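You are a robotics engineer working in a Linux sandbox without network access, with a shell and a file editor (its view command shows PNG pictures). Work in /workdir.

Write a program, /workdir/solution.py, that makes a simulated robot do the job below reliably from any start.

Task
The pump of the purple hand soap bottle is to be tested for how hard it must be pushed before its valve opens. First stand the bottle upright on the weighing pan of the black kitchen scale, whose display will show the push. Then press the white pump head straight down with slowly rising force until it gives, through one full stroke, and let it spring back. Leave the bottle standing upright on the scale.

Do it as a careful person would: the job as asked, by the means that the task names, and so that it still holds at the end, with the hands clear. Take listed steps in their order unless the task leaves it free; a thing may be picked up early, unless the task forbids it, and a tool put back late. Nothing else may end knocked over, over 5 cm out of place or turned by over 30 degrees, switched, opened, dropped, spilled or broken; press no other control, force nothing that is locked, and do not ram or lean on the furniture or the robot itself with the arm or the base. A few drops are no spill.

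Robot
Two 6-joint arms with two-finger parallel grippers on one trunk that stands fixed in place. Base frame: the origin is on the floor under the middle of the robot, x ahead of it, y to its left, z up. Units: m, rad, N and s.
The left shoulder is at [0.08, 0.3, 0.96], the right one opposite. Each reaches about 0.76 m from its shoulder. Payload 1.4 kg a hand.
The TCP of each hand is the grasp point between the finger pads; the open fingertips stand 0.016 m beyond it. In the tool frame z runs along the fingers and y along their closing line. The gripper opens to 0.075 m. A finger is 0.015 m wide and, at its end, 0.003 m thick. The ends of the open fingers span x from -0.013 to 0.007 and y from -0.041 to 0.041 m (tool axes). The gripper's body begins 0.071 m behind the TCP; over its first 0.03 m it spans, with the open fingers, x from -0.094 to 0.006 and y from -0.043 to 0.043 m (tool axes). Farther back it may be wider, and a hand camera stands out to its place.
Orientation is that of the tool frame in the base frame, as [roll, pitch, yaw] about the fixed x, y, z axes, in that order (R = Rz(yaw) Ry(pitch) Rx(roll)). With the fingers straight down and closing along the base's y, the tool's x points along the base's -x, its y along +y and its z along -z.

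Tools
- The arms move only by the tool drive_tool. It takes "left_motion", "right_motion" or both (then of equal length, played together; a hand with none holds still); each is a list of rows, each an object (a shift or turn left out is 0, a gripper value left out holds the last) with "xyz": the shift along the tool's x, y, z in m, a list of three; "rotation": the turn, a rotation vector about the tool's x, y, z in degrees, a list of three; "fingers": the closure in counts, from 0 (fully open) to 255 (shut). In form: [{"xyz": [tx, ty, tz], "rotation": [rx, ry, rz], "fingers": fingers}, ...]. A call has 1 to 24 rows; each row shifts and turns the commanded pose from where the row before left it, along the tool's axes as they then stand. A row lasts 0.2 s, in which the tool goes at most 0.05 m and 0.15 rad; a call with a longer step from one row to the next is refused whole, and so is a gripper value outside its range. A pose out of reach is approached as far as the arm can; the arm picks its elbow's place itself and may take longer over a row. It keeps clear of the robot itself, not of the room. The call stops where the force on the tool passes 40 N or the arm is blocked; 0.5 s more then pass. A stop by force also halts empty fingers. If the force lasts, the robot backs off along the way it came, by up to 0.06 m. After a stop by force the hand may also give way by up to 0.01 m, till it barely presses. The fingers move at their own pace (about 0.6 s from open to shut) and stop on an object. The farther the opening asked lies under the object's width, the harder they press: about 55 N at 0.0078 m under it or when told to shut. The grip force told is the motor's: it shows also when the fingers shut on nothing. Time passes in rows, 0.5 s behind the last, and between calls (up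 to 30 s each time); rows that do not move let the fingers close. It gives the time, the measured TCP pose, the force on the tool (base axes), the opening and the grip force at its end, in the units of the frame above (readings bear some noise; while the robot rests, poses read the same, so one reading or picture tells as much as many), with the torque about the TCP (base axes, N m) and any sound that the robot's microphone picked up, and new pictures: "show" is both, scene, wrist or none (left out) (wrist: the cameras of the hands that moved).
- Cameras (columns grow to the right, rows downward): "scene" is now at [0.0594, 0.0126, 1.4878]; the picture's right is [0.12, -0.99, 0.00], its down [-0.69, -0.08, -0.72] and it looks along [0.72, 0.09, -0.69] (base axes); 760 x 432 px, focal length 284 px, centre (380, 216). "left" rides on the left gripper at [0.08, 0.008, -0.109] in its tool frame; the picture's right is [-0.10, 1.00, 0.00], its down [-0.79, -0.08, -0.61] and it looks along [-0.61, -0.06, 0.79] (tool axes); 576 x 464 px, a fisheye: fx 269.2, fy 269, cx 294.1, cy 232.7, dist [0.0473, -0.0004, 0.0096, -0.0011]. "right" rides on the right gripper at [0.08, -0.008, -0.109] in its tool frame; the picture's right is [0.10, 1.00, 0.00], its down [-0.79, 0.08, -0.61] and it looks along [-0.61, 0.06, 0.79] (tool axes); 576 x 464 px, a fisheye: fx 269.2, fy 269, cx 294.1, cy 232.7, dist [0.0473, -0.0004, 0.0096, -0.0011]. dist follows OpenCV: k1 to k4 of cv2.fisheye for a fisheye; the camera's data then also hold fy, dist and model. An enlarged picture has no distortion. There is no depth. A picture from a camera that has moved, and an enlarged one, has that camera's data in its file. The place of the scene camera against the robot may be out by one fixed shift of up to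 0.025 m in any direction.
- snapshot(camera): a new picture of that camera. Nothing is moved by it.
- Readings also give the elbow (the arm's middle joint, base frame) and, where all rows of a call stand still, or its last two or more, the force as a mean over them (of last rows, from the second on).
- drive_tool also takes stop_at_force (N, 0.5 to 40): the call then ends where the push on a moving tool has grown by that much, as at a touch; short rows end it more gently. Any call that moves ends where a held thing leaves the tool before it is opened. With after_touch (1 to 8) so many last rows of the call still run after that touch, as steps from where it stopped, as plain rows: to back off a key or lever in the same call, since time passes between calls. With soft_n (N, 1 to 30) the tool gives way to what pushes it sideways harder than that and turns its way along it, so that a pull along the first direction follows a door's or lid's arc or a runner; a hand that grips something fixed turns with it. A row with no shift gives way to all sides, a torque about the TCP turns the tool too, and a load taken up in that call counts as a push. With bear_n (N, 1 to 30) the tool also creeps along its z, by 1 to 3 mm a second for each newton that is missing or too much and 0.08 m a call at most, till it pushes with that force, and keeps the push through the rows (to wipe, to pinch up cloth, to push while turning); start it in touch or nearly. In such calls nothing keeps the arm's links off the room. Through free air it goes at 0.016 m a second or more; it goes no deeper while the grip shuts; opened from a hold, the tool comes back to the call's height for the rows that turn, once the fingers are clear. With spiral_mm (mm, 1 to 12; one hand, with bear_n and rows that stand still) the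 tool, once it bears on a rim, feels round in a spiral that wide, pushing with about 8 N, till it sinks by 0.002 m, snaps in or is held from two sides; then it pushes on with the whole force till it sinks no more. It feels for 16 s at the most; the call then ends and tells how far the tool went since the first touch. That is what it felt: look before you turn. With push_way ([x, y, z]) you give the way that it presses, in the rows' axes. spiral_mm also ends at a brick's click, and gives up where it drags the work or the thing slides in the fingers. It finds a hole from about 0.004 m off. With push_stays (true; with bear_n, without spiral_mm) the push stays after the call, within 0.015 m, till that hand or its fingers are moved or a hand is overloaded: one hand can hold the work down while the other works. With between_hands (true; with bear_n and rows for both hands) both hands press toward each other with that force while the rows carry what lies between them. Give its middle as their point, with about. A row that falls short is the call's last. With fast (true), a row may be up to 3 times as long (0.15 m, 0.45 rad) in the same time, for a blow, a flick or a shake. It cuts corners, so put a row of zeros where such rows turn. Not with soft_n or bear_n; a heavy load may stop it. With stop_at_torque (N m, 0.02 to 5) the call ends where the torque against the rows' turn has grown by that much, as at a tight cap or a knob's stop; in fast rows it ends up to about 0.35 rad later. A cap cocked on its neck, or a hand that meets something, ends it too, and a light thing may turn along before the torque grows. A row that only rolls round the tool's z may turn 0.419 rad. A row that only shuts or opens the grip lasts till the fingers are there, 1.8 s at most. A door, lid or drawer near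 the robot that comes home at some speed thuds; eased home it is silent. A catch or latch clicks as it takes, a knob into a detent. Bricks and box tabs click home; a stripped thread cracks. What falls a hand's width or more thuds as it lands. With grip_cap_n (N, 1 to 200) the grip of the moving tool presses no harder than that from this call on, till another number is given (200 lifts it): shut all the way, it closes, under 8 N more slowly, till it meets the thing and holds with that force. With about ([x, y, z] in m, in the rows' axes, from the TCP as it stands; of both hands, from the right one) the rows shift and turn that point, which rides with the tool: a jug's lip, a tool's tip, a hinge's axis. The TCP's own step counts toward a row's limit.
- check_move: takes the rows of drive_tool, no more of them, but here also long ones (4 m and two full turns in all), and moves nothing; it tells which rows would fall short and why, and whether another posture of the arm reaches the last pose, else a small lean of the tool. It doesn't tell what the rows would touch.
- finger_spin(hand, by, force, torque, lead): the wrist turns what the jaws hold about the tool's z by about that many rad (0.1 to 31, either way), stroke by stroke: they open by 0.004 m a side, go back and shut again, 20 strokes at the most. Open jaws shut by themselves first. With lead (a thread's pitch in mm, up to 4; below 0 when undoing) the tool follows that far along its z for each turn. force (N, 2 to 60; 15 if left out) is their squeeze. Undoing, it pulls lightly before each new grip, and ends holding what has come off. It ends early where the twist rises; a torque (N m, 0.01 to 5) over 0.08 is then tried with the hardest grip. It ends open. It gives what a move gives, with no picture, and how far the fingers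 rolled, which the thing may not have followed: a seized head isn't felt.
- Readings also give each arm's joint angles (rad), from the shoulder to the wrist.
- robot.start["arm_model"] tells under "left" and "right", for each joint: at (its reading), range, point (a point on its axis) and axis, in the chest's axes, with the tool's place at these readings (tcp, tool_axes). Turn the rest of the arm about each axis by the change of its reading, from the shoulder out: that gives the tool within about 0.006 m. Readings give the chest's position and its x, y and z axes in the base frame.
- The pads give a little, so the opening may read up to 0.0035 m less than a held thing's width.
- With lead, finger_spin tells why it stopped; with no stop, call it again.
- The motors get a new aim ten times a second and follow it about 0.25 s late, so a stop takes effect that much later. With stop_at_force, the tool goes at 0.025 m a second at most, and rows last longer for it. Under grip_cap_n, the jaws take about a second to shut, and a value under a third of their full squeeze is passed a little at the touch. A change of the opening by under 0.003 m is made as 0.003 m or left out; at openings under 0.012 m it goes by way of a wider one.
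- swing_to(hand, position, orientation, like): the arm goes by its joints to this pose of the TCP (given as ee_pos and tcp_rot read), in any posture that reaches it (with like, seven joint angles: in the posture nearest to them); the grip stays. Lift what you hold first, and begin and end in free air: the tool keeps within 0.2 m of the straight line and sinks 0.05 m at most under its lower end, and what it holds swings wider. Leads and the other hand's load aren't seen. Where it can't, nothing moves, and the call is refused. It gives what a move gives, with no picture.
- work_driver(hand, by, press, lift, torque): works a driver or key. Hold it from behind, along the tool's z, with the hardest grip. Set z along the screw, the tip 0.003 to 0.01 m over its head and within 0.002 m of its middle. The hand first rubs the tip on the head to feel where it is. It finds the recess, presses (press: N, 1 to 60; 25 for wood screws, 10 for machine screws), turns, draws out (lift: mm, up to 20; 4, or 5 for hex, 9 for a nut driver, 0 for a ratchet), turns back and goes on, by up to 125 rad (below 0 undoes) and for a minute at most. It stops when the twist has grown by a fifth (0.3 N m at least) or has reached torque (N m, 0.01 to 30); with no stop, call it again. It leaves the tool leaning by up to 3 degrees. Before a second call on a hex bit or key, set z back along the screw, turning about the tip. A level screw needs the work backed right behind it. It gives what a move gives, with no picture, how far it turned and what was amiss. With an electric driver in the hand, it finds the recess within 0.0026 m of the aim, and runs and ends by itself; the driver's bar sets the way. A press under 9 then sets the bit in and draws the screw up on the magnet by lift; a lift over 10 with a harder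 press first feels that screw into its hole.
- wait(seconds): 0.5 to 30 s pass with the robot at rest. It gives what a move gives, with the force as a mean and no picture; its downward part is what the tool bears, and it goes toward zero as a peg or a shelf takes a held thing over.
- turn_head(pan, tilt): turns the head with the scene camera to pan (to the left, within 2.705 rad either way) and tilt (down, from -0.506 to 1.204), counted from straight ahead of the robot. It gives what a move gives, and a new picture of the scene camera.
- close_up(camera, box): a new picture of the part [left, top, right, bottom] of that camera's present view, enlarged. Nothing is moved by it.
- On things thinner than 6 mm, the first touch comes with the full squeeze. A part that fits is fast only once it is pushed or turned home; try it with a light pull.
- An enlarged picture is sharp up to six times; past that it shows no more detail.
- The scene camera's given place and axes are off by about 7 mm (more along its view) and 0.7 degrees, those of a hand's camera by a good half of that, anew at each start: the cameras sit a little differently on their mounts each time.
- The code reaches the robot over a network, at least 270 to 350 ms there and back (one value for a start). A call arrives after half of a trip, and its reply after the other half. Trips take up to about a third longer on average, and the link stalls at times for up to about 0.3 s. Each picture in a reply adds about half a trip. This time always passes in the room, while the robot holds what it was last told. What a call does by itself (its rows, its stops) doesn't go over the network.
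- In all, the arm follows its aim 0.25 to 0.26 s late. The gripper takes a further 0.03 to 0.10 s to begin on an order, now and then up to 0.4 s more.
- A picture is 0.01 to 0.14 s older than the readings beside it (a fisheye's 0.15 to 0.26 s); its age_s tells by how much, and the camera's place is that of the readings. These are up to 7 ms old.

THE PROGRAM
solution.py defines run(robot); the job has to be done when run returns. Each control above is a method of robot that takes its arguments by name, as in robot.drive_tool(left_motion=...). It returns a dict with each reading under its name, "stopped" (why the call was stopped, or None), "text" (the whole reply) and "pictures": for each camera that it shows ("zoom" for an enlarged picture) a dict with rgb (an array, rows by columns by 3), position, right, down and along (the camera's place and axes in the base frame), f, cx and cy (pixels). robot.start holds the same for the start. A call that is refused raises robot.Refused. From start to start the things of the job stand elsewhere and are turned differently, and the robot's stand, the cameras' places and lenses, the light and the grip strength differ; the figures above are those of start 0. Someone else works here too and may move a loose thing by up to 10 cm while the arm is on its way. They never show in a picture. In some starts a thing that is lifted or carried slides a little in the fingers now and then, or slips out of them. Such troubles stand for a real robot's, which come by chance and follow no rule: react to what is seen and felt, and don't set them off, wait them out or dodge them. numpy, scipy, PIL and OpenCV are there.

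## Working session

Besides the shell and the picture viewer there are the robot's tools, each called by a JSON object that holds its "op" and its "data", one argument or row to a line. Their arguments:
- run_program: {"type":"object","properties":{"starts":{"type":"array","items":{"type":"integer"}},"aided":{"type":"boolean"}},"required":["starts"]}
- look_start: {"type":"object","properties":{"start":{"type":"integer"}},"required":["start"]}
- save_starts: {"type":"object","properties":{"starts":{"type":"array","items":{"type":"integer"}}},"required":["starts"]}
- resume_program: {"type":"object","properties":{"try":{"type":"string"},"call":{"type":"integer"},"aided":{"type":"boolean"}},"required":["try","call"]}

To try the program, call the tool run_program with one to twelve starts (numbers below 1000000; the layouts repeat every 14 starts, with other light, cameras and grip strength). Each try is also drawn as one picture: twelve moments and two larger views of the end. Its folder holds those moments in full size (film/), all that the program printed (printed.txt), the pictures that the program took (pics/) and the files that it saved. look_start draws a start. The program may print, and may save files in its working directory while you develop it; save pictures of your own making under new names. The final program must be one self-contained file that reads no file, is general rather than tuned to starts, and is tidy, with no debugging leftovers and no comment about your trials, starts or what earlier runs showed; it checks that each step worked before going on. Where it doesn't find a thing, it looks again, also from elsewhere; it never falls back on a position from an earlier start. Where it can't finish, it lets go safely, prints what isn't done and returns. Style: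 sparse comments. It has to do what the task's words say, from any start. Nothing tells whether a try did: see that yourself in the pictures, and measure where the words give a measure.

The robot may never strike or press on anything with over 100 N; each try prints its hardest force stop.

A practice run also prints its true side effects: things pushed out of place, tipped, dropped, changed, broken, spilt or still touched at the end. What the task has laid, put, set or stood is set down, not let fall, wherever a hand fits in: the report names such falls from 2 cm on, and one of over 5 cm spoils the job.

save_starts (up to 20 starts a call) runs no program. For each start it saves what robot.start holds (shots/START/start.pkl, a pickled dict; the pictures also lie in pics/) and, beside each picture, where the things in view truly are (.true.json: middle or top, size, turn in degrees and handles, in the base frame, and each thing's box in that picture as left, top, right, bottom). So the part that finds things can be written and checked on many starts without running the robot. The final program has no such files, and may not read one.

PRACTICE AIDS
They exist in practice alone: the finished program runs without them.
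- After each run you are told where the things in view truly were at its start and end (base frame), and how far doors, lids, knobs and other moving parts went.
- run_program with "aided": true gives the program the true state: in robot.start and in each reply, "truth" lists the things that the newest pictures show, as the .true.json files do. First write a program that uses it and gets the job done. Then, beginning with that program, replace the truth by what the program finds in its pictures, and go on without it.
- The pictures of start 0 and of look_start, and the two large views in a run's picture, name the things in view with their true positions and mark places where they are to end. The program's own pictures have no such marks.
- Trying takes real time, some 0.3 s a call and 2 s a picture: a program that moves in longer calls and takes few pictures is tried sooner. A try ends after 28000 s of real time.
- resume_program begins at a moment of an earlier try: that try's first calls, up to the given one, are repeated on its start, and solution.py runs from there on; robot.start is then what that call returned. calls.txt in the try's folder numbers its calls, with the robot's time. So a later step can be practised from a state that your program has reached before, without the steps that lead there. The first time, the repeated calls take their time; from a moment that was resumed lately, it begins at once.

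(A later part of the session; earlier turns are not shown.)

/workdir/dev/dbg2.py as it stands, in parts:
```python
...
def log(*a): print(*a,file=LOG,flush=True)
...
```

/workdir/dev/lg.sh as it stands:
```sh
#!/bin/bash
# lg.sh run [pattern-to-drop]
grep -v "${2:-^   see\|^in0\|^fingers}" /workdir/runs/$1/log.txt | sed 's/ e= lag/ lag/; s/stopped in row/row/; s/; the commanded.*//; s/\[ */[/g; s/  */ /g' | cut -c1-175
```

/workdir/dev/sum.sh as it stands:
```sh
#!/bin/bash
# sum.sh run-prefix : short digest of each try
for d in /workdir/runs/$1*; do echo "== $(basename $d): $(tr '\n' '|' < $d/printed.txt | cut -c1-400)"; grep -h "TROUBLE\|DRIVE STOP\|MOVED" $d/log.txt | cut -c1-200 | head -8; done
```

{"op": "run_program", "data": {
  "starts": [32,33,34,35,36,37,38,39,40,41,42,43]
}}

```text
start 32: the program ran to its end; ended at 177 s after 131 calls; force stops 0; side effects: none; picture: runs/040_start32/film.png
truly, at the start (base frame, m): hand soap bottle middle [0.6, 0.019, 0.997], turned -90.0 degrees; kitchen scale pan top [0.618, 0.239, 0.932], turned -90.0 degrees; soap pump middle [0.603, 0.011, 1.121], slid to -0.0 (shut 0.0, open 0.013); kitchen scale tare button middle [0.514, 0.184, 0.933], slid to -0.0 (shut 0.0, open 0.002); disposal switch middle [0.318, -0.42, 0.78], turned to -6.0 degrees (shut -6.0, open 6.0); kitchen scale middle [0.6, 0.239, 0.923], turned -90.0 degrees; soap pump collar middle [0.6, 0.019, 1.009], turned -90.0 degrees
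truly, at the end (base frame, m): hand soap bottle middle [0.607, 0.232, 1.015], turned -69.0 degrees; kitchen scale pan top [0.618, 0.239, 0.932], turned -90.0 degrees; soap pump middle [0.613, 0.226, 1.139], slid to -0.0 (shut 0.0, open 0.013); soap pump collar middle [0.607, 0.232, 1.027], turned -69.0 degrees; kitchen scale tare button middle [0.514, 0.184, 0.933], slid to -0.0 (shut 0.0, open 0.002); disposal switch middle [0.318, -0.42, 0.78], turned to -6.0 degrees (shut -6.0, open 6.0); kitchen scale middle [0.6, 0.239, 0.923], turned -90.0 degrees; spray button middle [0.664, -0.633, 1.156], slid to -0.0 (shut 0.0, open 0.003); spray head middle [0.683, -0.644, 1.15], slid to -0.0 (shut 0.0, open 0.07)
truly, parts that move: soap pump slides from 0 (shut) to 13 (open) mm: -0 at the start, -0 to 13 on the way, -0 at the end; kitchen scale tare button slides from 0 (shut) to 2 (open) mm: -0 at the start, -0 to -0 on the way, -0 at the end; disposal switch turns from -6 (shut) to 6 (open) degrees: -6 at the start, -6 to -6 on the way, -6 at the end; spray button slides from 0 (shut) to 3 (open) mm: -0 at the start, -0 to -0 on the way, -0 at the end; spray head slides from 0 (shut) to 70 (open) mm: -0 at the start, -0 to -0 on the way, -0 at the end
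Done

start 33: the program ran to its end; ended at 167 s after 127 calls; force stops 0; side effects: none; picture: runs/040_start33/film.png
truly, at the start (base frame, m): hand soap bottle middle [0.542, -0.13, 0.997], turned -90.0 degrees; kitchen scale pan top [0.56, 0.09, 0.932], turned -90.0 degrees; soap pump middle [0.545, -0.138, 1.121], slid to -0.0 (shut 0.0, open 0.013); disposal switch middle [0.368, -0.42, 0.78], turned to -6.0 degrees (shut -6.0, open 6.0); kitchen scale tare button middle [0.456, 0.035, 0.933], slid to -0.0 (shut 0.0, open 0.002); kitchen scale middle [0.542, 0.09, 0.923], turned -90.0 degrees; left base unit door middle [0.384, 0.281, 0.521], turned to 0.0 degrees (shut 0.0, open 108.0); soap pump collar middle [0.542, -0.13, 1.009], turned -90.0 degrees
truly, at the end (base frame, m): hand soap bottle middle [0.558, 0.095, 1.015], turned -70.0 degrees; kitchen scale pan top [0.56, 0.09, 0.932], turned -90.0 degrees; soap pump middle [0.563, 0.089, 1.139], slid to -0.0 (shut 0.0, open 0.013); disposal switch middle [0.368, -0.42, 0.78], turned to -6.0 degrees (shut -6.0, open 6.0); soap pump collar middle [0.558, 0.095, 1.027], turned -70.0 degrees
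truly, parts that move: soap pump slides from 0 (shut) to 13 (open) mm: -0 at the start, -0 to 13 on the way, -0 at the end; disposal switch turns from -6 (shut) to 6 (open) degrees: -6 at the start, -6 to -6 on the way, -6 at the end; kitchen scale tare button slides from 0 (shut) to 2 (open) mm: -0 at the start, -0 to -0 on the way, -0 at the end; left base unit door turns from 0 (shut) to 108 (open) degrees: 0 at the start, 0 to 0 on the way, 0 at the end
Done

start 34: the program ran to its end; ended at 170 s after 126 calls; force stops 0; side effects: none; picture: runs/040_start34/film.png
truly, at the start (base frame, m): hand soap bottle middle [0.6, 0.097, 0.997], turned -90.0 degrees; kitchen scale pan top [0.618, 0.317, 0.932], turned -90.0 degrees; soap pump middle [0.603, 0.089, 1.121], slid to -0.0 (shut 0.0, open 0.013); kitchen scale tare button middle [0.514, 0.262, 0.933], slid to -0.0 (shut 0.0, open 0.002); disposal switch middle [0.318, -0.37, 0.78], turned to -6.0 degrees (shut -6.0, open 6.0); kitchen scale middle [0.6, 0.317, 0.923], turned -90.0 degrees; soap pump collar middle [0.6, 0.097, 1.009], turned -90.0 degrees
truly, at the end (base frame, m): hand soap bottle middle [0.624, 0.31, 1.015], turned -67.0 degrees; kitchen scale pan top [0.618, 0.317, 0.932], turned -90.0 degrees; soap pump middle [0.629, 0.304, 1.139], slid to -0.0 (shut 0.0, open 0.013); kitchen scale tare button middle [0.514, 0.262, 0.933], slid to -0.0 (shut 0.0, open 0.002); soap pump collar middle [0.624, 0.31, 1.027], turned -67.0 degrees; disposal switch middle [0.318, -0.37, 0.78], turned to -6.0 degrees (shut -6.0, open 6.0); kitchen scale middle [0.6, 0.317, 0.923], turned -90.0 degrees; spray button middle [0.664, -0.583, 1.156], slid to -0.0 (shut 0.0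, open 0.003); spray head middle [0.683, -0.594, 1.15], slid to -0.0 (shut 0.0, open 0.07)
truly, parts that move: soap pump slides from 0 (shut) to 13 (open) mm: -0 at the start, -0 to 13 on the way, -0 at the end; kitchen scale tare button slides from 0 (shut) to 2 (open) mm: -0 at the start, -0 to -0 on the way, -0 at the end; disposal switch turns from -6 (shut) to 6 (open) degrees: -6 at the start, -6 to -6 on the way, -6 at the end; spray button slides from 0 (shut) to 3 (open) mm: -0 at the start, -0 to -0 on the way, -0 at the end; spray head slides from 0 (shut) to 70 (open) mm: -0 at the start, -0 to -0 on the way, -0 at the end
Done

start 35: the program ran to its end; ended at 244 s after 172 calls; force stops 0; side effects: none; picture: runs/040_start35/film.png
truly, at the start (base frame, m): hand soap bottle middle [0.699, -0.13, 0.997], turned -90.0 degrees; kitchen scale pan top [0.717, 0.09, 0.932], turned -90.0 degrees; soap pump middle [0.702, -0.138, 1.121], slid to -0.0 (shut 0.0, open 0.013); disposal switch middle [0.368, -0.42, 0.78], turned to -6.0 degrees (shut -6.0, open 6.0); left base unit door middle [0.384, 0.281, 0.521], turned to 0.0 degrees (shut 0.0, open 108.0)
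truly, at the end (base frame, m): hand soap bottle middle [0.715, 0.091, 1.015], turned -68.0 degrees; kitchen scale pan top [0.717, 0.09, 0.932], turned -90.0 degrees; soap pump middle [0.72, 0.085, 1.139], slid to -0.0 (shut 0.0, open 0.013); disposal switch middle [0.368, -0.42, 0.78], turned to -6.0 degrees (shut -6.0, open 6.0)
truly, parts that move: soap pump slides from 0 (shut) to 13 (open) mm: -0 at the start, -0 to 13 on the way, -0 at the end; disposal switch turns from -6 (shut) to 6 (open) degrees: -6 at the start, -6 to -6 on the way, -6 at the end; left base unit door turns from 0 (shut) to 108 (open) degrees: 0 at the start, 0 to 0 on the way, 0 at the end; kitchen scale tare button slides from 0 (shut) to 2 (open) mm: -0 at the start, -0 to -0 on the way, -0 at the end
Done

start 36: the program ran to its end; ended at 167 s after 131 calls; force stops 0; side effects: none; picture: runs/040_start36/film.png
truly, at the start (base frame, m): hand soap bottle middle [0.6, -0.203, 0.997], turned -90.0 degrees; kitchen scale pan top [0.618, 0.017, 0.932], turned -90.0 degrees; soap pump middle [0.603, -0.211, 1.121], slid to -0.0 (shut 0.0, open 0.013); disposal switch middle [0.318, -0.42, 0.78], turned to -6.0 degrees (shut -6.0, open 6.0); kitchen scale tare button middle [0.514, -0.038, 0.933], slid to -0.0 (shut 0.0, open 0.002); kitchen scale middle [0.6, 0.017, 0.923], turned -90.0 degrees; soap pump collar middle [0.6, -0.203, 1.009], turned -90.0 degrees
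truly, at the end (base frame, m): hand soap bottle middle [0.621, 0.017, 1.015], turned -70.0 degrees; kitchen scale pan top [0.618, 0.017, 0.932], turned -90.0 degrees; soap pump middle [0.626, 0.01, 1.139], slid to -0.0 (shut 0.0, open 0.013); disposal switch middle [0.318, -0.42, 0.78], turned to -6.0 degrees (shut -6.0, open 6.0); spray button middle [0.664, -0.633, 1.156], slid to -0.0 (shut 0.0, open 0.003); spray head middle [0.683, -0.644, 1.15], slid to -0.0 (shut 0.0, open 0.07)
truly, parts that move: soap pump slides from 0 (shut) to 13 (open) mm: -0 at the start, -0 to 13 on the way, -0 at the end; disposal switch turns from -6 (shut) to 6 (open) degrees: -6 at the start, -6 to -6 on the way, -6 at the end; kitchen scale tare button slides from 0 (shut) to 2 (open) mm: -0 at the start, -0 to -0 on the way, -0 at the end; spray button slides from 0 (shut) to 3 (open) mm: -0 at the start, -0 to -0 on the way, -0 at the end; spray head slides from 0 (shut) to 70 (open) mm: -0 at the start, -0 to -0 on the way, -0 at the end
Done

start 37: the program ran to its end; ended at 216 s after 154 calls; force stops 0; side effects: none; picture: runs/040_start37/film.png
truly, at the start (base frame, m): hand soap bottle middle [0.502, -0.08, 0.997], turned -90.0 degrees; kitchen scale pan top [0.52, 0.14, 0.932], turned -90.0 degrees; soap pump middle [0.505, -0.088, 1.121], slid to -0.0 (shut 0.0, open 0.013); kitchen scale tare button middle [0.416, 0.085, 0.933], slid to -0.0 (shut 0.0, open 0.002); kitchen scale middle [0.502, 0.14, 0.923], turned -90.0 degrees; disposal switch middle [0.318, -0.37, 0.78], turned to -6.0 degrees (shut -6.0, open 6.0); soap pump collar middle [0.502, -0.08, 1.009], turned -90.0 degrees
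truly, at the end (base frame, m): hand soap bottle middle [0.509, 0.137, 1.015], turned -68.0 degrees; soap pump middle [0.514, 0.131, 1.139], slid to -0.0 (shut 0.0, open 0.013); soap pump collar middle [0.509, 0.137, 1.027], turned -68.0 degrees; disposal switch middle [0.318, -0.37, 0.78], turned to -6.0 degrees (shut -6.0, open 6.0); kitchen scale middle [0.502, 0.14, 0.923], turned -90.0 degrees; spray button middle [0.664, -0.583, 1.156], slid to -0.0 (shut 0.0, open 0.003); kitchen scale tare button middle [0.416, 0.085, 0.933], slid to -0.0 (shut 0.0, open 0.002); spray head middle [0.683, -0.594, 1.15], slid to -0.0 (shut 0.0, open 0.07)
truly, parts that move: soap pump slides from 0 (shut) to 13 (open) mm: -0 at the start, -0 to 13 on the way, -0 at the end; kitchen scale tare button slides from 0 (shut) to 2 (open) mm: -0 at the start, -0 to -0 on the way, -0 at the end; disposal switch turns from -6 (shut) to 6 (open) degrees: -6 at the start, -6 to -6 on the way, -6 at the end; spray button slides from 0 (shut) to 3 (open) mm: -0 at the start, -0 to -0 on the way, -0 at the end; spray head slides from 0 (shut) to 70 (open) mm: -0 at the start, -0 to -0 on the way, -0 at the end
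Trouble: the left arm was stopped: stopped (left hand): the held thing left the tool; the commanded pose is now the measured one
Trouble: the bottle has slipped out of the fingers
Done

start 38: the program ran to its end; ended at 176 s after 131 calls; force stops 0; side effects: none; picture: runs/040_start38/film.png
truly, at the start (base frame, m): hand soap bottle middle [0.6, 0.052, 0.997], turned -90.0 degrees; kitchen scale pan top [0.618, 0.272, 0.932], turned -90.0 degrees; soap pump middle [0.603, 0.044, 1.121], slid to -0.0 (shut 0.0, open 0.013); kitchen scale tare button middle [0.514, 0.217, 0.933], slid to -0.0 (shut 0.0, open 0.002); disposal switch middle [0.318, -0.42, 0.78], turned to -6.0 degrees (shut -6.0, open 6.0); kitchen scale middle [0.6, 0.272, 0.923], turned -90.0 degrees; soap pump collar middle [0.6, 0.052, 1.009], turned -90.0 degrees
truly, at the end (base frame, m): hand soap bottle middle [0.614, 0.272, 1.015], turned -69.0 degrees; kitchen scale pan top [0.618, 0.272, 0.932], turned -90.0 degrees; soap pump middle [0.619, 0.266, 1.139], slid to -0.0 (shut 0.0, open 0.013); soap pump collar middle [0.614, 0.272, 1.027], turned -69.0 degrees; kitchen scale tare button middle [0.514, 0.217, 0.933], slid to -0.0 (shut 0.0, open 0.002); disposal switch middle [0.318, -0.42, 0.78], turned to -6.0 degrees (shut -6.0, open 6.0); kitchen scale middle [0.6, 0.272, 0.923], turned -90.0 degrees; spray button middle [0.664, -0.633, 1.156], slid to -0.0 (shut 0.0, open 0.003)
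truly, parts that move: soap pump slides from 0 (shut) to 13 (open) mm: -0 at the start, -0 to 13 on the way, -0 at the end; kitchen scale tare button slides from 0 (shut) to 2 (open) mm: -0 at the start, -0 to -0 on the way, -0 at the end; disposal switch turns from -6 (shut) to 6 (open) degrees: -6 at the start, -6 to -6 on the way, -6 at the end; spray button slides from 0 (shut) to 3 (open) mm: -0 at the start, -0 to -0 on the way, -0 at the end
Done

start 39: the program ran to its end; ended at 183 s after 131 calls; force stops 0; side effects: none; picture: runs/040_start39/film.png
truly, at the start (base frame, m): hand soap bottle middle [0.542, -0.08, 0.997], turned -90.0 degrees; kitchen scale pan top [0.56, 0.14, 0.932], turned -90.0 degrees; soap pump middle [0.545, -0.088, 1.121], slid to -0.0 (shut 0.0, open 0.013); disposal switch middle [0.368, -0.37, 0.78], turned to -6.0 degrees (shut -6.0, open 6.0); kitchen scale tare button middle [0.456, 0.085, 0.933], slid to -0.0 (shut 0.0, open 0.002); kitchen scale middle [0.542, 0.14, 0.923], turned -90.0 degrees; left base unit door middle [0.384, 0.331, 0.521], turned to 0.0 degrees (shut 0.0, open 108.0); soap pump collar middle [0.542, -0.08, 1.009], turned -90.0 degrees
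truly, at the end (base frame, m): hand soap bottle middle [0.553, 0.142, 1.015], turned -68.0 degrees; kitchen scale pan top [0.56, 0.14, 0.932], turned -90.0 degrees; soap pump middle [0.559, 0.136, 1.139], slid to -0.0 (shut 0.0, open 0.013); soap pump collar middle [0.553, 0.142, 1.027], turned -68.0 degrees; disposal switch middle [0.368, -0.37, 0.78], turned to -6.0 degrees (shut -6.0, open 6.0); kitchen scale tare button middle [0.456, 0.085, 0.933], slid to -0.0 (shut 0.0, open 0.002); kitchen scale middle [0.542, 0.14, 0.923], turned -90.0 degrees
truly, parts that move: soap pump slides from 0 (shut) to 13 (open) mm: -0 at the start, -0 to 13 on the way, -0 at the end; disposal switch turns from -6 (shut) to 6 (open) degrees: -6 at the start, -6 to -6 on the way, -6 at the end; kitchen scale tare button slides from 0 (shut) to 2 (open) mm: -0 at the start, -0 to -0 on the way, -0 at the end; left base unit door turns from 0 (shut) to 108 (open) degrees: 0 at the start, 0 to 0 on the way, 0 at the end
Done

start 40: the program ran to its end; ended at 174 s after 135 calls; force stops 0; side effects: none; picture: runs/040_start40/film.png
truly, at the start (base frame, m): hand soap bottle middle [0.667, -0.18, 0.997], turned -90.0 degrees; kitchen scale pan top [0.685, 0.04, 0.932], turned -90.0 degrees; soap pump middle [0.67, -0.188, 1.121], slid to -0.0 (shut 0.0, open 0.013); disposal switch middle [0.318, -0.47, 0.78], turned to -6.0 degrees (shut -6.0, open 6.0); kitchen scale tare button middle [0.581, -0.015, 0.933], slid to -0.0 (shut 0.0, open 0.002)
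truly, at the end (base frame, m): hand soap bottle middle [0.686, 0.044, 1.015], turned -71.0 degrees; kitchen scale pan top [0.685, 0.04, 0.932], turned -90.0 degrees; soap pump middle [0.691, 0.037, 1.139], slid to -0.0 (shut 0.0, open 0.013); disposal switch middle [0.318, -0.47, 0.78], turned to -6.0 degrees (shut -6.0, open 6.0); spray button middle [0.664, -0.683, 1.156], slid to -0.0 (shut 0.0, open 0.003)
truly, parts that move: soap pump slides from 0 (shut) to 13 (open) mm: -0 at the start, -0 to 13 on the way, -0 at the end; disposal switch turns from -6 (shut) to 6 (open) degrees: -6 at the start, -6 to -6 on the way, -6 at the end; kitchen scale tare button slides from 0 (shut) to 2 (open) mm: -0 at the start, -0 to -0 on the way, -0 at the end; spray button slides from 0 (shut) to 3 (open) mm: -0 at the start, -0 to -0 on the way, -0 at the end
Done

start 41: the program ran to its end; ended at 184 s after 134 calls; force stops 0; side effects: none; picture: runs/040_start41/film.png
truly, at the start (base frame, m): hand soap bottle middle [0.667, -0.18, 0.997], turned -90.0 degrees; kitchen scale pan top [0.685, 0.04, 0.932], turned -90.0 degrees; soap pump middle [0.67, -0.188, 1.121], slid to -0.0 (shut 0.0, open 0.013); disposal switch middle [0.318, -0.47, 0.78], turned to -6.0 degrees (shut -6.0, open 6.0); kitchen scale tare button middle [0.581, -0.015, 0.933], slid to -0.0 (shut 0.0, open 0.002)
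truly, at the end (base frame, m): hand soap bottle middle [0.692, 0.041, 1.015], turned -72.0 degrees; kitchen scale pan top [0.685, 0.04, 0.932], turned -90.0 degrees; soap pump middle [0.697, 0.035, 1.139], slid to -0.0 (shut 0.0, open 0.013); disposal switch middle [0.318, -0.47, 0.78], turned to -6.0 degrees (shut -6.0, open 6.0); spray button middle [0.664, -0.683, 1.156], slid to -0.0 (shut 0.0, open 0.003)
truly, parts that move: soap pump slides from 0 (shut) to 13 (open) mm: -0 at the start, -0 to 13 on the way, -0 at the end; disposal switch turns from -6 (shut) to 6 (open) degrees: -6 at the start, -6 to -6 on the way, -6 at the end; kitchen scale tare button slides from 0 (shut) to 2 (open) mm: -0 at the start, -0 to -0 on the way, -0 at the end; spray button slides from 0 (shut) to 3 (open) mm: -0 at the start, -0 to -0 on the way, -0 at the end
Done

start 42: the program ran to its end; ended at 174 s after 134 calls; force stops 0; side effects: none; picture: runs/040_start42/film.png
truly, at the start (base frame, m): hand soap bottle middle [0.6, -0.145, 0.997], turned -90.0 degrees; kitchen scale pan top [0.618, 0.075, 0.932], turned -90.0 degrees; soap pump middle [0.603, -0.153, 1.121], slid to -0.0 (shut 0.0, open 0.013); disposal switch middle [0.318, -0.32, 0.78], turned to -6.0 degrees (shut -6.0, open 6.0); kitchen scale tare button middle [0.514, 0.02, 0.933], slid to -0.0 (shut 0.0, open 0.002); kitchen scale middle [0.6, 0.075, 0.923], turned -90.0 degrees; spray button middle [0.664, -0.533, 1.156], slid to -0.0 (shut 0.0, open 0.003)
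truly, at the end (base frame, m): hand soap bottle middle [0.621, 0.074, 1.015], turned -73.0 degrees; kitchen scale pan top [0.618, 0.075, 0.932], turned -90.0 degrees; soap pump middle [0.626, 0.067, 1.139], slid to -0.0 (shut 0.0, open 0.013); disposal switch middle [0.318, -0.32, 0.78], turned to -6.0 degrees (shut -6.0, open 6.0); spray button middle [0.664, -0.533, 1.156], slid to -0.0 (shut 0.0, open 0.003); spray head middle [0.683, -0.544, 1.15], slid to -0.0 (shut 0.0, open 0.07)
truly, parts that move: soap pump slides from 0 (shut) to 13 (open) mm: -0 at the start, -0 to 13 on the way, -0 at the end; disposal switch turns from -6 (shut) to 6 (open) degrees: -6 at the start, -6 to -6 on the way, -6 at the end; kitchen scale tare button slides from 0 (shut) to 2 (open) mm: -0 at the start, -0 to -0 on the way, -0 at the end; spray button slides from 0 (shut) to 3 (open) mm: -0 at the start, -0 to -0 on the way, -0 at the end; spray head slides from 0 (shut) to 70 (open) mm: -0 at the start, -0 to -0 on the way, -0 at the end
Done

start 43: the program ran to its end; ended at 233 s after 168 calls; force stops 0; side effects: none; picture: runs/040_start43/film.png
truly, at the start (base frame, m): hand soap bottle middle [0.712, -0.08, 0.997], turned -90.0 degrees; kitchen scale pan top [0.73, 0.14, 0.932], turned -90.0 degrees; soap pump middle [0.715, -0.088, 1.121], slid to -0.0 (shut 0.0, open 0.013); disposal switch middle [0.368, -0.37, 0.78], turned to -6.0 degrees (shut -6.0, open 6.0); left base unit door middle [0.384, 0.331, 0.521], turned to 0.0 degrees (shut 0.0, open 108.0); kitchen scale tare button middle [0.626, 0.085, 0.933], slid to -0.0 (shut 0.0, open 0.002)
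truly, at the end (base frame, m): hand soap bottle middle [0.726, 0.139, 1.015], turned -66.0 degrees; kitchen scale pan top [0.73, 0.14, 0.932], turned -90.0 degrees; soap pump middle [0.732, 0.133, 1.139], slid to -0.0 (shut 0.0, open 0.013); disposal switch middle [0.368, -0.37, 0.78], turned to -6.0 degrees (shut -6.0, open 6.0)
truly, parts that move: soap pump slides from 0 (shut) to 13 (open) mm: -0 at the start, -0 to 13 on the way, -0 at the end; disposal switch turns from -6 (shut) to 6 (open) degrees: -6 at the start, -6 to -6 on the way, -6 at the end; left base unit door turns from 0 (shut) to 108 (open) degrees: 0 at the start, 0 to 0 on the way, 0 at the end; kitchen scale tare button slides from 0 (shut) to 2 (open) mm: -0 at the start, -0 to -0 on the way, -0 at the end
Done
```

```bash
cd /workdir; dev/sum.sh 040; dev/lg.sh 040_start37 | head -70; cat runs/040_start37/calls.txt | sed -n 25,60p | cut -c1-200
```

```text
== 040_start32: Done|
== 040_start33: Done|
== 040_start34: Done|
== 040_start35: Done|
== 040_start36: Done|
== 040_start37: Trouble: the left arm was stopped: stopped (left hand): the held thing left the tool; the commanded pose is now the measured one|Trouble: the bottle has slipped out of the fingers|Done|
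TROUBLE the left arm was stopped: stopped (left hand): the held thing left the tool; the commanded pose is now the measured one
TROUBLE the bottle has slipped out of the fingers
== 040_start38: Done|
== 040_start39: Done|
== 040_start40: Done|
== 040_start41: Done|
== 040_start42: Done|
== 040_start43: Done|
scale [0.5362 0.1355 0.9318] -0.0 0.89
bottle [0.5188 -0.0866 0.9138] [-17. -222. -18.] 2 0.59
near l t=21.4 p=[0.3662 0.0429 1.0691] lag=3 pitch=0.5 L=0.0 Fz=0.8 w=0.075 | None None 
track [0.8 -0.1 -0. ] 0.62
bottle [0.5186 -0.0866 0.9138] [-18. -222. -18.] 2 0.57
grip l t=42.0 p=[0.499 -0.0872 1.0899] e=[2.4 -0.4 -2.9] lag=3 pitch=-1.9 L=0.0 Fz=0.3 w=0.0327 | None None 
 held [-0.3 -0.8 -3.7] 0.71 [-1. 0.2]
bias [-0.0223 0.0019 0.0174] [-1.7 -1.2 0. ]
track [0. -0.5 -0. ] 0.43
step l t=48.3 p=[0.5015 -0.0881 1.1062] e=[1.5 -0.3 -4.7] lag=73 pitch=-1.6 L=4.6 Fz=-8.4 w=0.0327 | None None 
step l t=49.4 p=[0.502 -0.0875 1.1246] e=[1. -0.1 0.4] lag=70 pitch=-2.2 L=4.6 Fz=-8.7 w=0.0327 | None None 
step l t=50.7 p=[0.504 -0.0563 1.152 ] e=[-0.7 1.7 26.1] lag=38 pitch=-6.1 L=4.6 Fz=-1.7 w=0.0347 | None None 
TROUBLE the left arm was stopped: stopped (left hand): the held thing left the tool
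open l t=55.0 p=[0.5024 -0.0548 1.1758] lag=0 pitch=-10.7 L=0.0 Fz=-0.2 w=0.075 | None None 
TROUBLE the bottle has slipped out of the fingers
scale [0.5362 0.1355 0.9319] -0.0 0.9
bottle [0.5139 -0.0525 0.9139] [-22. -188. -18.] 5 0.51
near l t=72.0 p=[0.3368 0.0748 1.0851] lag=2 pitch=-1.2 L=0.0 Fz=1.7 w=0.075 | None None 
track [0.4 0.5 -0. ] 0.6
bottle [0.5188 -0.0532 0.9139] [-18. -189. -18.] 4 0.53
grip l t=89.1 p=[0.4949 -0.0553 1.0931] e=[3. -1.9 0.8] lag=2 pitch=-4.2 L=0.0 Fz=0.4 w=0.0327 | None None 
 held [3.2 -0.1 -6.3] 0.69 [-3.7 -0.6]
bias [-0.0291 0.0014 0.017 ] [-3.2 -2. 0. ]
track [81. -157.1 0. ] 0.38
step l t=95.3 p=[0.498 -0.0557 1.1086] e=[2.1 0.5 -5.6] lag=71 pitch=-3.5 L=4.6 Fz=-8.3 w=0.0327 | None None 
step l t=96.3 p=[0.4961 -0.0543 1.1294] e=[-0.5 -0.1 2.7] lag=65 pitch=-4.5 L=4.6 Fz=-9.6 w=0.0327 | None None 
step l t=97.5 p=[0.4993 -0.0246 1.1265] e=[0.1 0.5 -2.6] lag=57 pitch=-3.9 L=4.6 Fz=-3.7 w=0.0327 | None None 
 held [3.3 -0.2 -6.1] 0.69 [-3.8 -0.6]
step l t=99.9 p=[0.5011 0.006 1.128 ] e=[-0.3 -0.1 -1.3] lag=59 pitch=-3.7 L=4.6 Fz=-3.1 w=0.0327 | None None 
 held [2.9 -0.5 -5.6] 0.71 [-3.4 -0.6]
step l t=102.4 p=[0.5026 0.0366 1.1286] e=[-0.4 -0.1 -0.3] lag=58 pitch=-3.7 L=4.6 Fz=-2.8 w=0.0327 | None None 
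step l t=103.4 p=[0.5053 0.0674 1.1283] e=[-0.1 0.3 -0.6] lag=57 pitch=-3.7 L=4.6 Fz=-3.7 w=0.0327 | None None 
step l t=104.5 p=[0.5083 0.0972 1.1287] e=[-0.2 -0.3 -0.2] lag=52 pitch=-3.7 L=4.6 Fz=-3.1 w=0.0327 | None None 
step l t=105.6 p=[0.5121 0.1274 1.1289] e=[0.1 -0.2 0. ] lag=51 pitch=-3.5 L=4.6 Fz=-2.7 w=0.0327 | None None 
step l t=106.7 p=[0.5131 0.1362 1.1268] e=[0.1 0.3 -2.1] lag=53 pitch=-3.3 L=4.6 Fz=-2.4 w=0.0327 | None None 
track [-0.6 0.1 -0. ] 0.69
step l t=108.3 p=[0.5127 0.1364 1.1154] e=[0.4 0.2 0.6] lag=44 pitch=-3.6 L=4.6 Fz=-0.2 w=0.0327 | None None 
step l t=109.4 p=[0.5117 0.136 1.1123] e=[-0.6 -0.2 1.4] lag=43 pitch=-3.8 L=4.6 Fz=-1.4 w=0.0327 | None None 
unload l t=110.5 p=[0.5119 0.136 1.1116] lag=30 pitch=-3.9 L=0.0 Fz=0.0 w=0.0327 | None None 
unload l t=111.5 p=[0.5116 0.1351 1.1112] lag=17 pitch=-3.9 L=0.0 Fz=0.8 w=0.0324 | None None 
unload l t=112.6 p=[0.5122 0.1358 1.1102] lag=4 pitch=-3.8 L=0.0 Fz=0.8 w=0.0324 | None None 
open l t=114.4 p=[0.5124 0.136 1.1129] lag=2 pitch=-4.4 L=0.0 Fz=0.8 w=0.075 | None None 
scale [0.5365 0.1358 0.9306] -0.0 0.79
bottle [0.5284 0.1321 0.9306] [-8. -4. -0.] 20 0.34
near l t=129.2 p=[0.3125 0.2061 1.1062] lag=2 pitch=-2.9 L=0.0 Fz=0.7 w=0.075 | None None 
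track [1.6 0.1 -0. ] 0.69
bottle [0.5273 0.1329 0.9306] [-11. -3. -0.] 21 0.41
ov0.02 l t=138.3 p=[0.3988 0.1724 1.1947] lag=6 pitch=3.0 L=0.0 Fz=-4.3 w=0.0 | None None 
ov0.02 l t=142.4 p=[0.4488 0.1552 1.1924] lag=5 pitch=1.2 L=0.0 Fz=-3.3 w=0.0 | None None 
ov0.016 l t=144.9 p=[0.4771 0.1437 1.186 ] lag=6 pitch=1.8 L=0.0 Fz=-2.6 w=0.0 | None None 
ov0.01 l t=147.3 p=[0.4956 0.136 1.1796] lag=5 pitch=0.6 L=0.0 Fz=-2.1 w=0.0 | None None 
ov0.005 l t=149.7 p=[0.4966 0.1355 1.1746] lag=5 pitch=0.1 L=0.0 Fz=2.7 w=0.0 | None None 
poised l t=152.0 p=[0.4964 0.1356 1.1731] lag=3 pitch=0.1 L=0.0 Fz=1.1 w=0.0 | None None 
press l t=155.2 p=[0.4959 0.1357 1.1686] lag=10 pitch=0.7 L=-1.5 Fz=2.3 w=0.0 | None None 
 stroke 0.4 0.69 [-0.2 -0.2 0.3] [-0.3 0.1]
press l t=159.1 p=[0.4956 0.1359 1.1664] lag=24 pitch=1.0 L=-3.0 Fz=2.6 w=0.0 | None None 
 stroke 2.0 0.71 [-0.1 0.2 -0.7] [-0. 0.1]
press l t=163.0 p=[0.4952 0.1357 1.1642] lag=39 pitch=1.4 L=-4.5 Fz=2.2 w=0.0 | None None 
 stroke 3.1 0.71 [-0.1 0. -0.9] [0.3 0.1]
press l t=166.9 p=[0.4949 0.1365 1.1622] lag=53 pitch=1.8 L=-6.0 Fz=6.1 w=0.0 | None None 
 stroke 4.9 0.7 [0. 0.2 -0.7] [0.3 -0. ]
press l t=170.9 p=[0.4945 0.1357 1.1598] lag=67 pitch=2.3 L=-7.5 Fz=6.4 w=0.0 | None None 
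 stroke 6.6 0.73 [-0.2 -0.5 -0.7] [0.4 -0. ]
press l t=174.8 p=[0.494 0.136 1.1575] lag=81 pitch=2.8 L=-9.0 Fz=6.6 w=0.0 | None None 
 stroke 8.0 0.72 [0.2 0.2 -0.6] [0.4 -0. ]
press l t=178.7 p=[0.4936 0.136 1.1538] lag=93 pitch=3.3 L=-10.5 Fz=5.5 w=0.0 | None None 
 stroke 9.8 0.71 [-0.4 0.2 -1.9] [0.8 -0.1]
press l t=182.6 p=[0.4933 0.1368 1.1517] lag=107 pitch=3.9 L=-12.0 Fz=7.9 w=0.0 | None None 
 stroke 11.3 0.74 [-0.3 0.3 -1.4] [0.9 -0.1]
press l t=186.5 p=[0.4932 0.1364 1.1493] lag=120 pitch=4.2 L=-13.5 Fz=10.1 w=0.0 | None None 
25 45.1 s swing_to
26 46.1 s swing_to
27 47.3 s swing_to
28 48.3 s swing_to
29 49.4 s swing_to
30 50.7 s swing_to
31 52.5 s wait
32 53.4 s swing_to
33 55.0 s drive_tool
34 57.6 s drive_tool
35 58.7 s swing_to
36 63.2 s drive_tool
37 64.3 s drive_tool
38 65.6 s turn_head
39 72.0 s drive_tool
40 72.3 s snapshot
41 73.2 s close_up
42 76.6 s drive_tool
43 76.9 s close_up
44 79.4 s drive_tool
45 79.8 s close_up
46 82.0 s drive_tool
47 82.3 s close_up
48 84.4 s drive_tool
49 84.7 s close_up
50 86.8 s drive_tool
51 89.1 s drive_tool
52 89.5 s close_up
53 90.7 s snapshot
54 92.0 s swing_to
55 93.1 s swing_to
56 94.2 s swing_to
57 95.3 s swing_to
58 96.3 s swing_to
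59 97.5 s swing_to
60 97.9 s close_up
```

View /workdir/runs/040_start37/film.png

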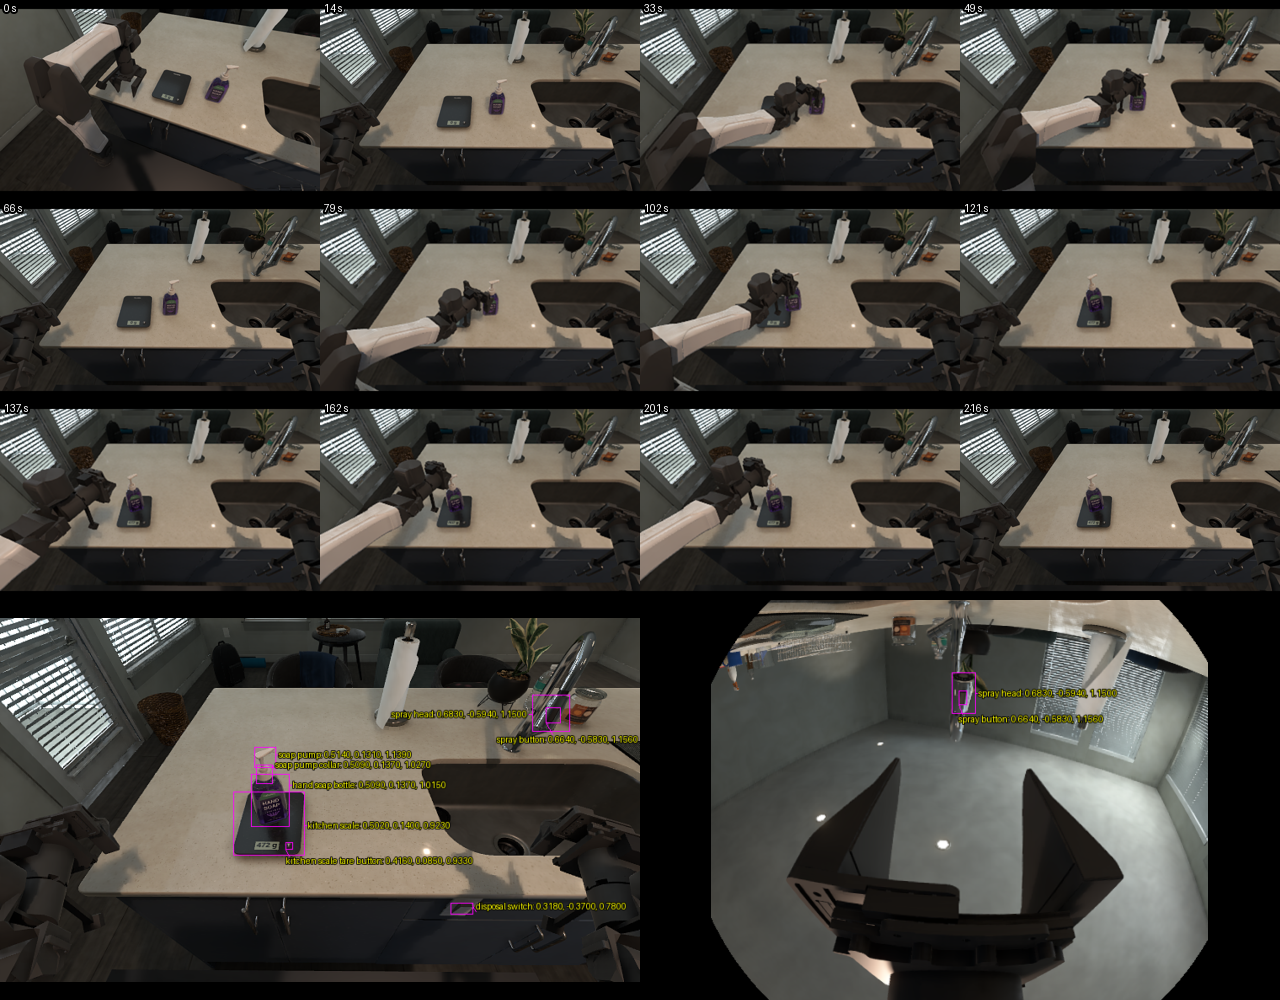

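```bash
cd /workdir; python3 - <<'E'
import glob,re,numpy as np
tr=[];bo=[];sc=[];see=[];held=[];st=[]
for f in sorted(glob.glob('runs/03[689]_*/log.txt')+glob.glob('runs/04*/log.txt')):
    for l in open(f):
        n=[float(x) for x in re.findall(r'-?\d+\.?\d*(?:e-?\d+)?',l.replace('np.float64',''))]
        if l.startswith('track'): tr.append((np.hypot(*n[:2]),n[3],f))
        if l.startswith('bottle'): bo.append((np.hypot(*n[3:5]),n[-1],f))
        if l.startswith('scale'): sc.append(n[-1])
        if l.startswith('   held'): held.append(n[3])
        if l.startswith('   stroke'): st.append(n[1])
print('track near',np.percentile([t[1] for t in tr if t[0]<10],[0,2,5,10,25,50,100]),len(tr))
print('track far',[(round(t[0]),t[1],t[2][5:16]) for t in tr if t[0]>=4])
print('bottle on pan',np.percentile([t[1] for t in bo if t[0]<50],[0,2,5,10,25,50,100]))
print('bottle on pan dist',np.percentile([t[0] for t in bo if t[0]<50],[0,50,90,95,100]))
print('bottle off pan',np.percentile([t[1] for t in bo if t[0]>=50],[0,2,5,10,25,50,100]))
print('scale',np.percentile(sc,[0,2,5,10,25,50,100]))
print('held',np.percentile(held,[0,2,5,10,25,50,100]))
print('stroke',np.percentile(st,[0,2,5,10,25,50,100]))
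E
grep -h "^   see" runs/040*/log.txt | grep -c "), (.*), (" ; grep -h "^   see" runs/040*/log.txt | wc -l
```

```text
track near [0.4    0.4258 0.509  0.62   0.67   0.715  0.93  ] 111
track far [(185, 0.3, '036_start18'), (193, 0.22, '036_start18'), (207, 0.32, '036_start18'), (204, 0.33, '036_start21'), (207, 0.29, '036_start21'), (190, 0.29, '036_start23'), (185, 0.37, '039_start24'), (168, 0.34, '039_start24'), (198, 0.31, '039_start25'), (184, 0.37, '039_start29'), (170, 0.32, '039_start31'), (193, 0.31, '040_start32'), (4, 0.4, '040_start32'), (105, 0.28, '040_start34'), (199, 0.34, '040_start35'), (177, 0.38, '040_start37'), (157, 0.24, '040_start38'), (211, 0.36, '040_start43')]
bottle on pan [0.28   0.3544 0.39   0.408  0.48   0.53   0.65  ]
bottle on pan dist [ 2.23606798  6.70820393 11.66190379 12.51937548 17.02938637]
bottle off pan [0.45   0.4644 0.491  0.53   0.5725 0.63   0.73  ]
scale [0.7    0.7312 0.76   0.766  0.78   0.82   0.96  ]
held [0.44   0.5136 0.61   0.63   0.66   0.69   0.77  ]
stroke [0.61  0.65  0.669 0.69  0.72  0.75  0.84 ]
0
159
```

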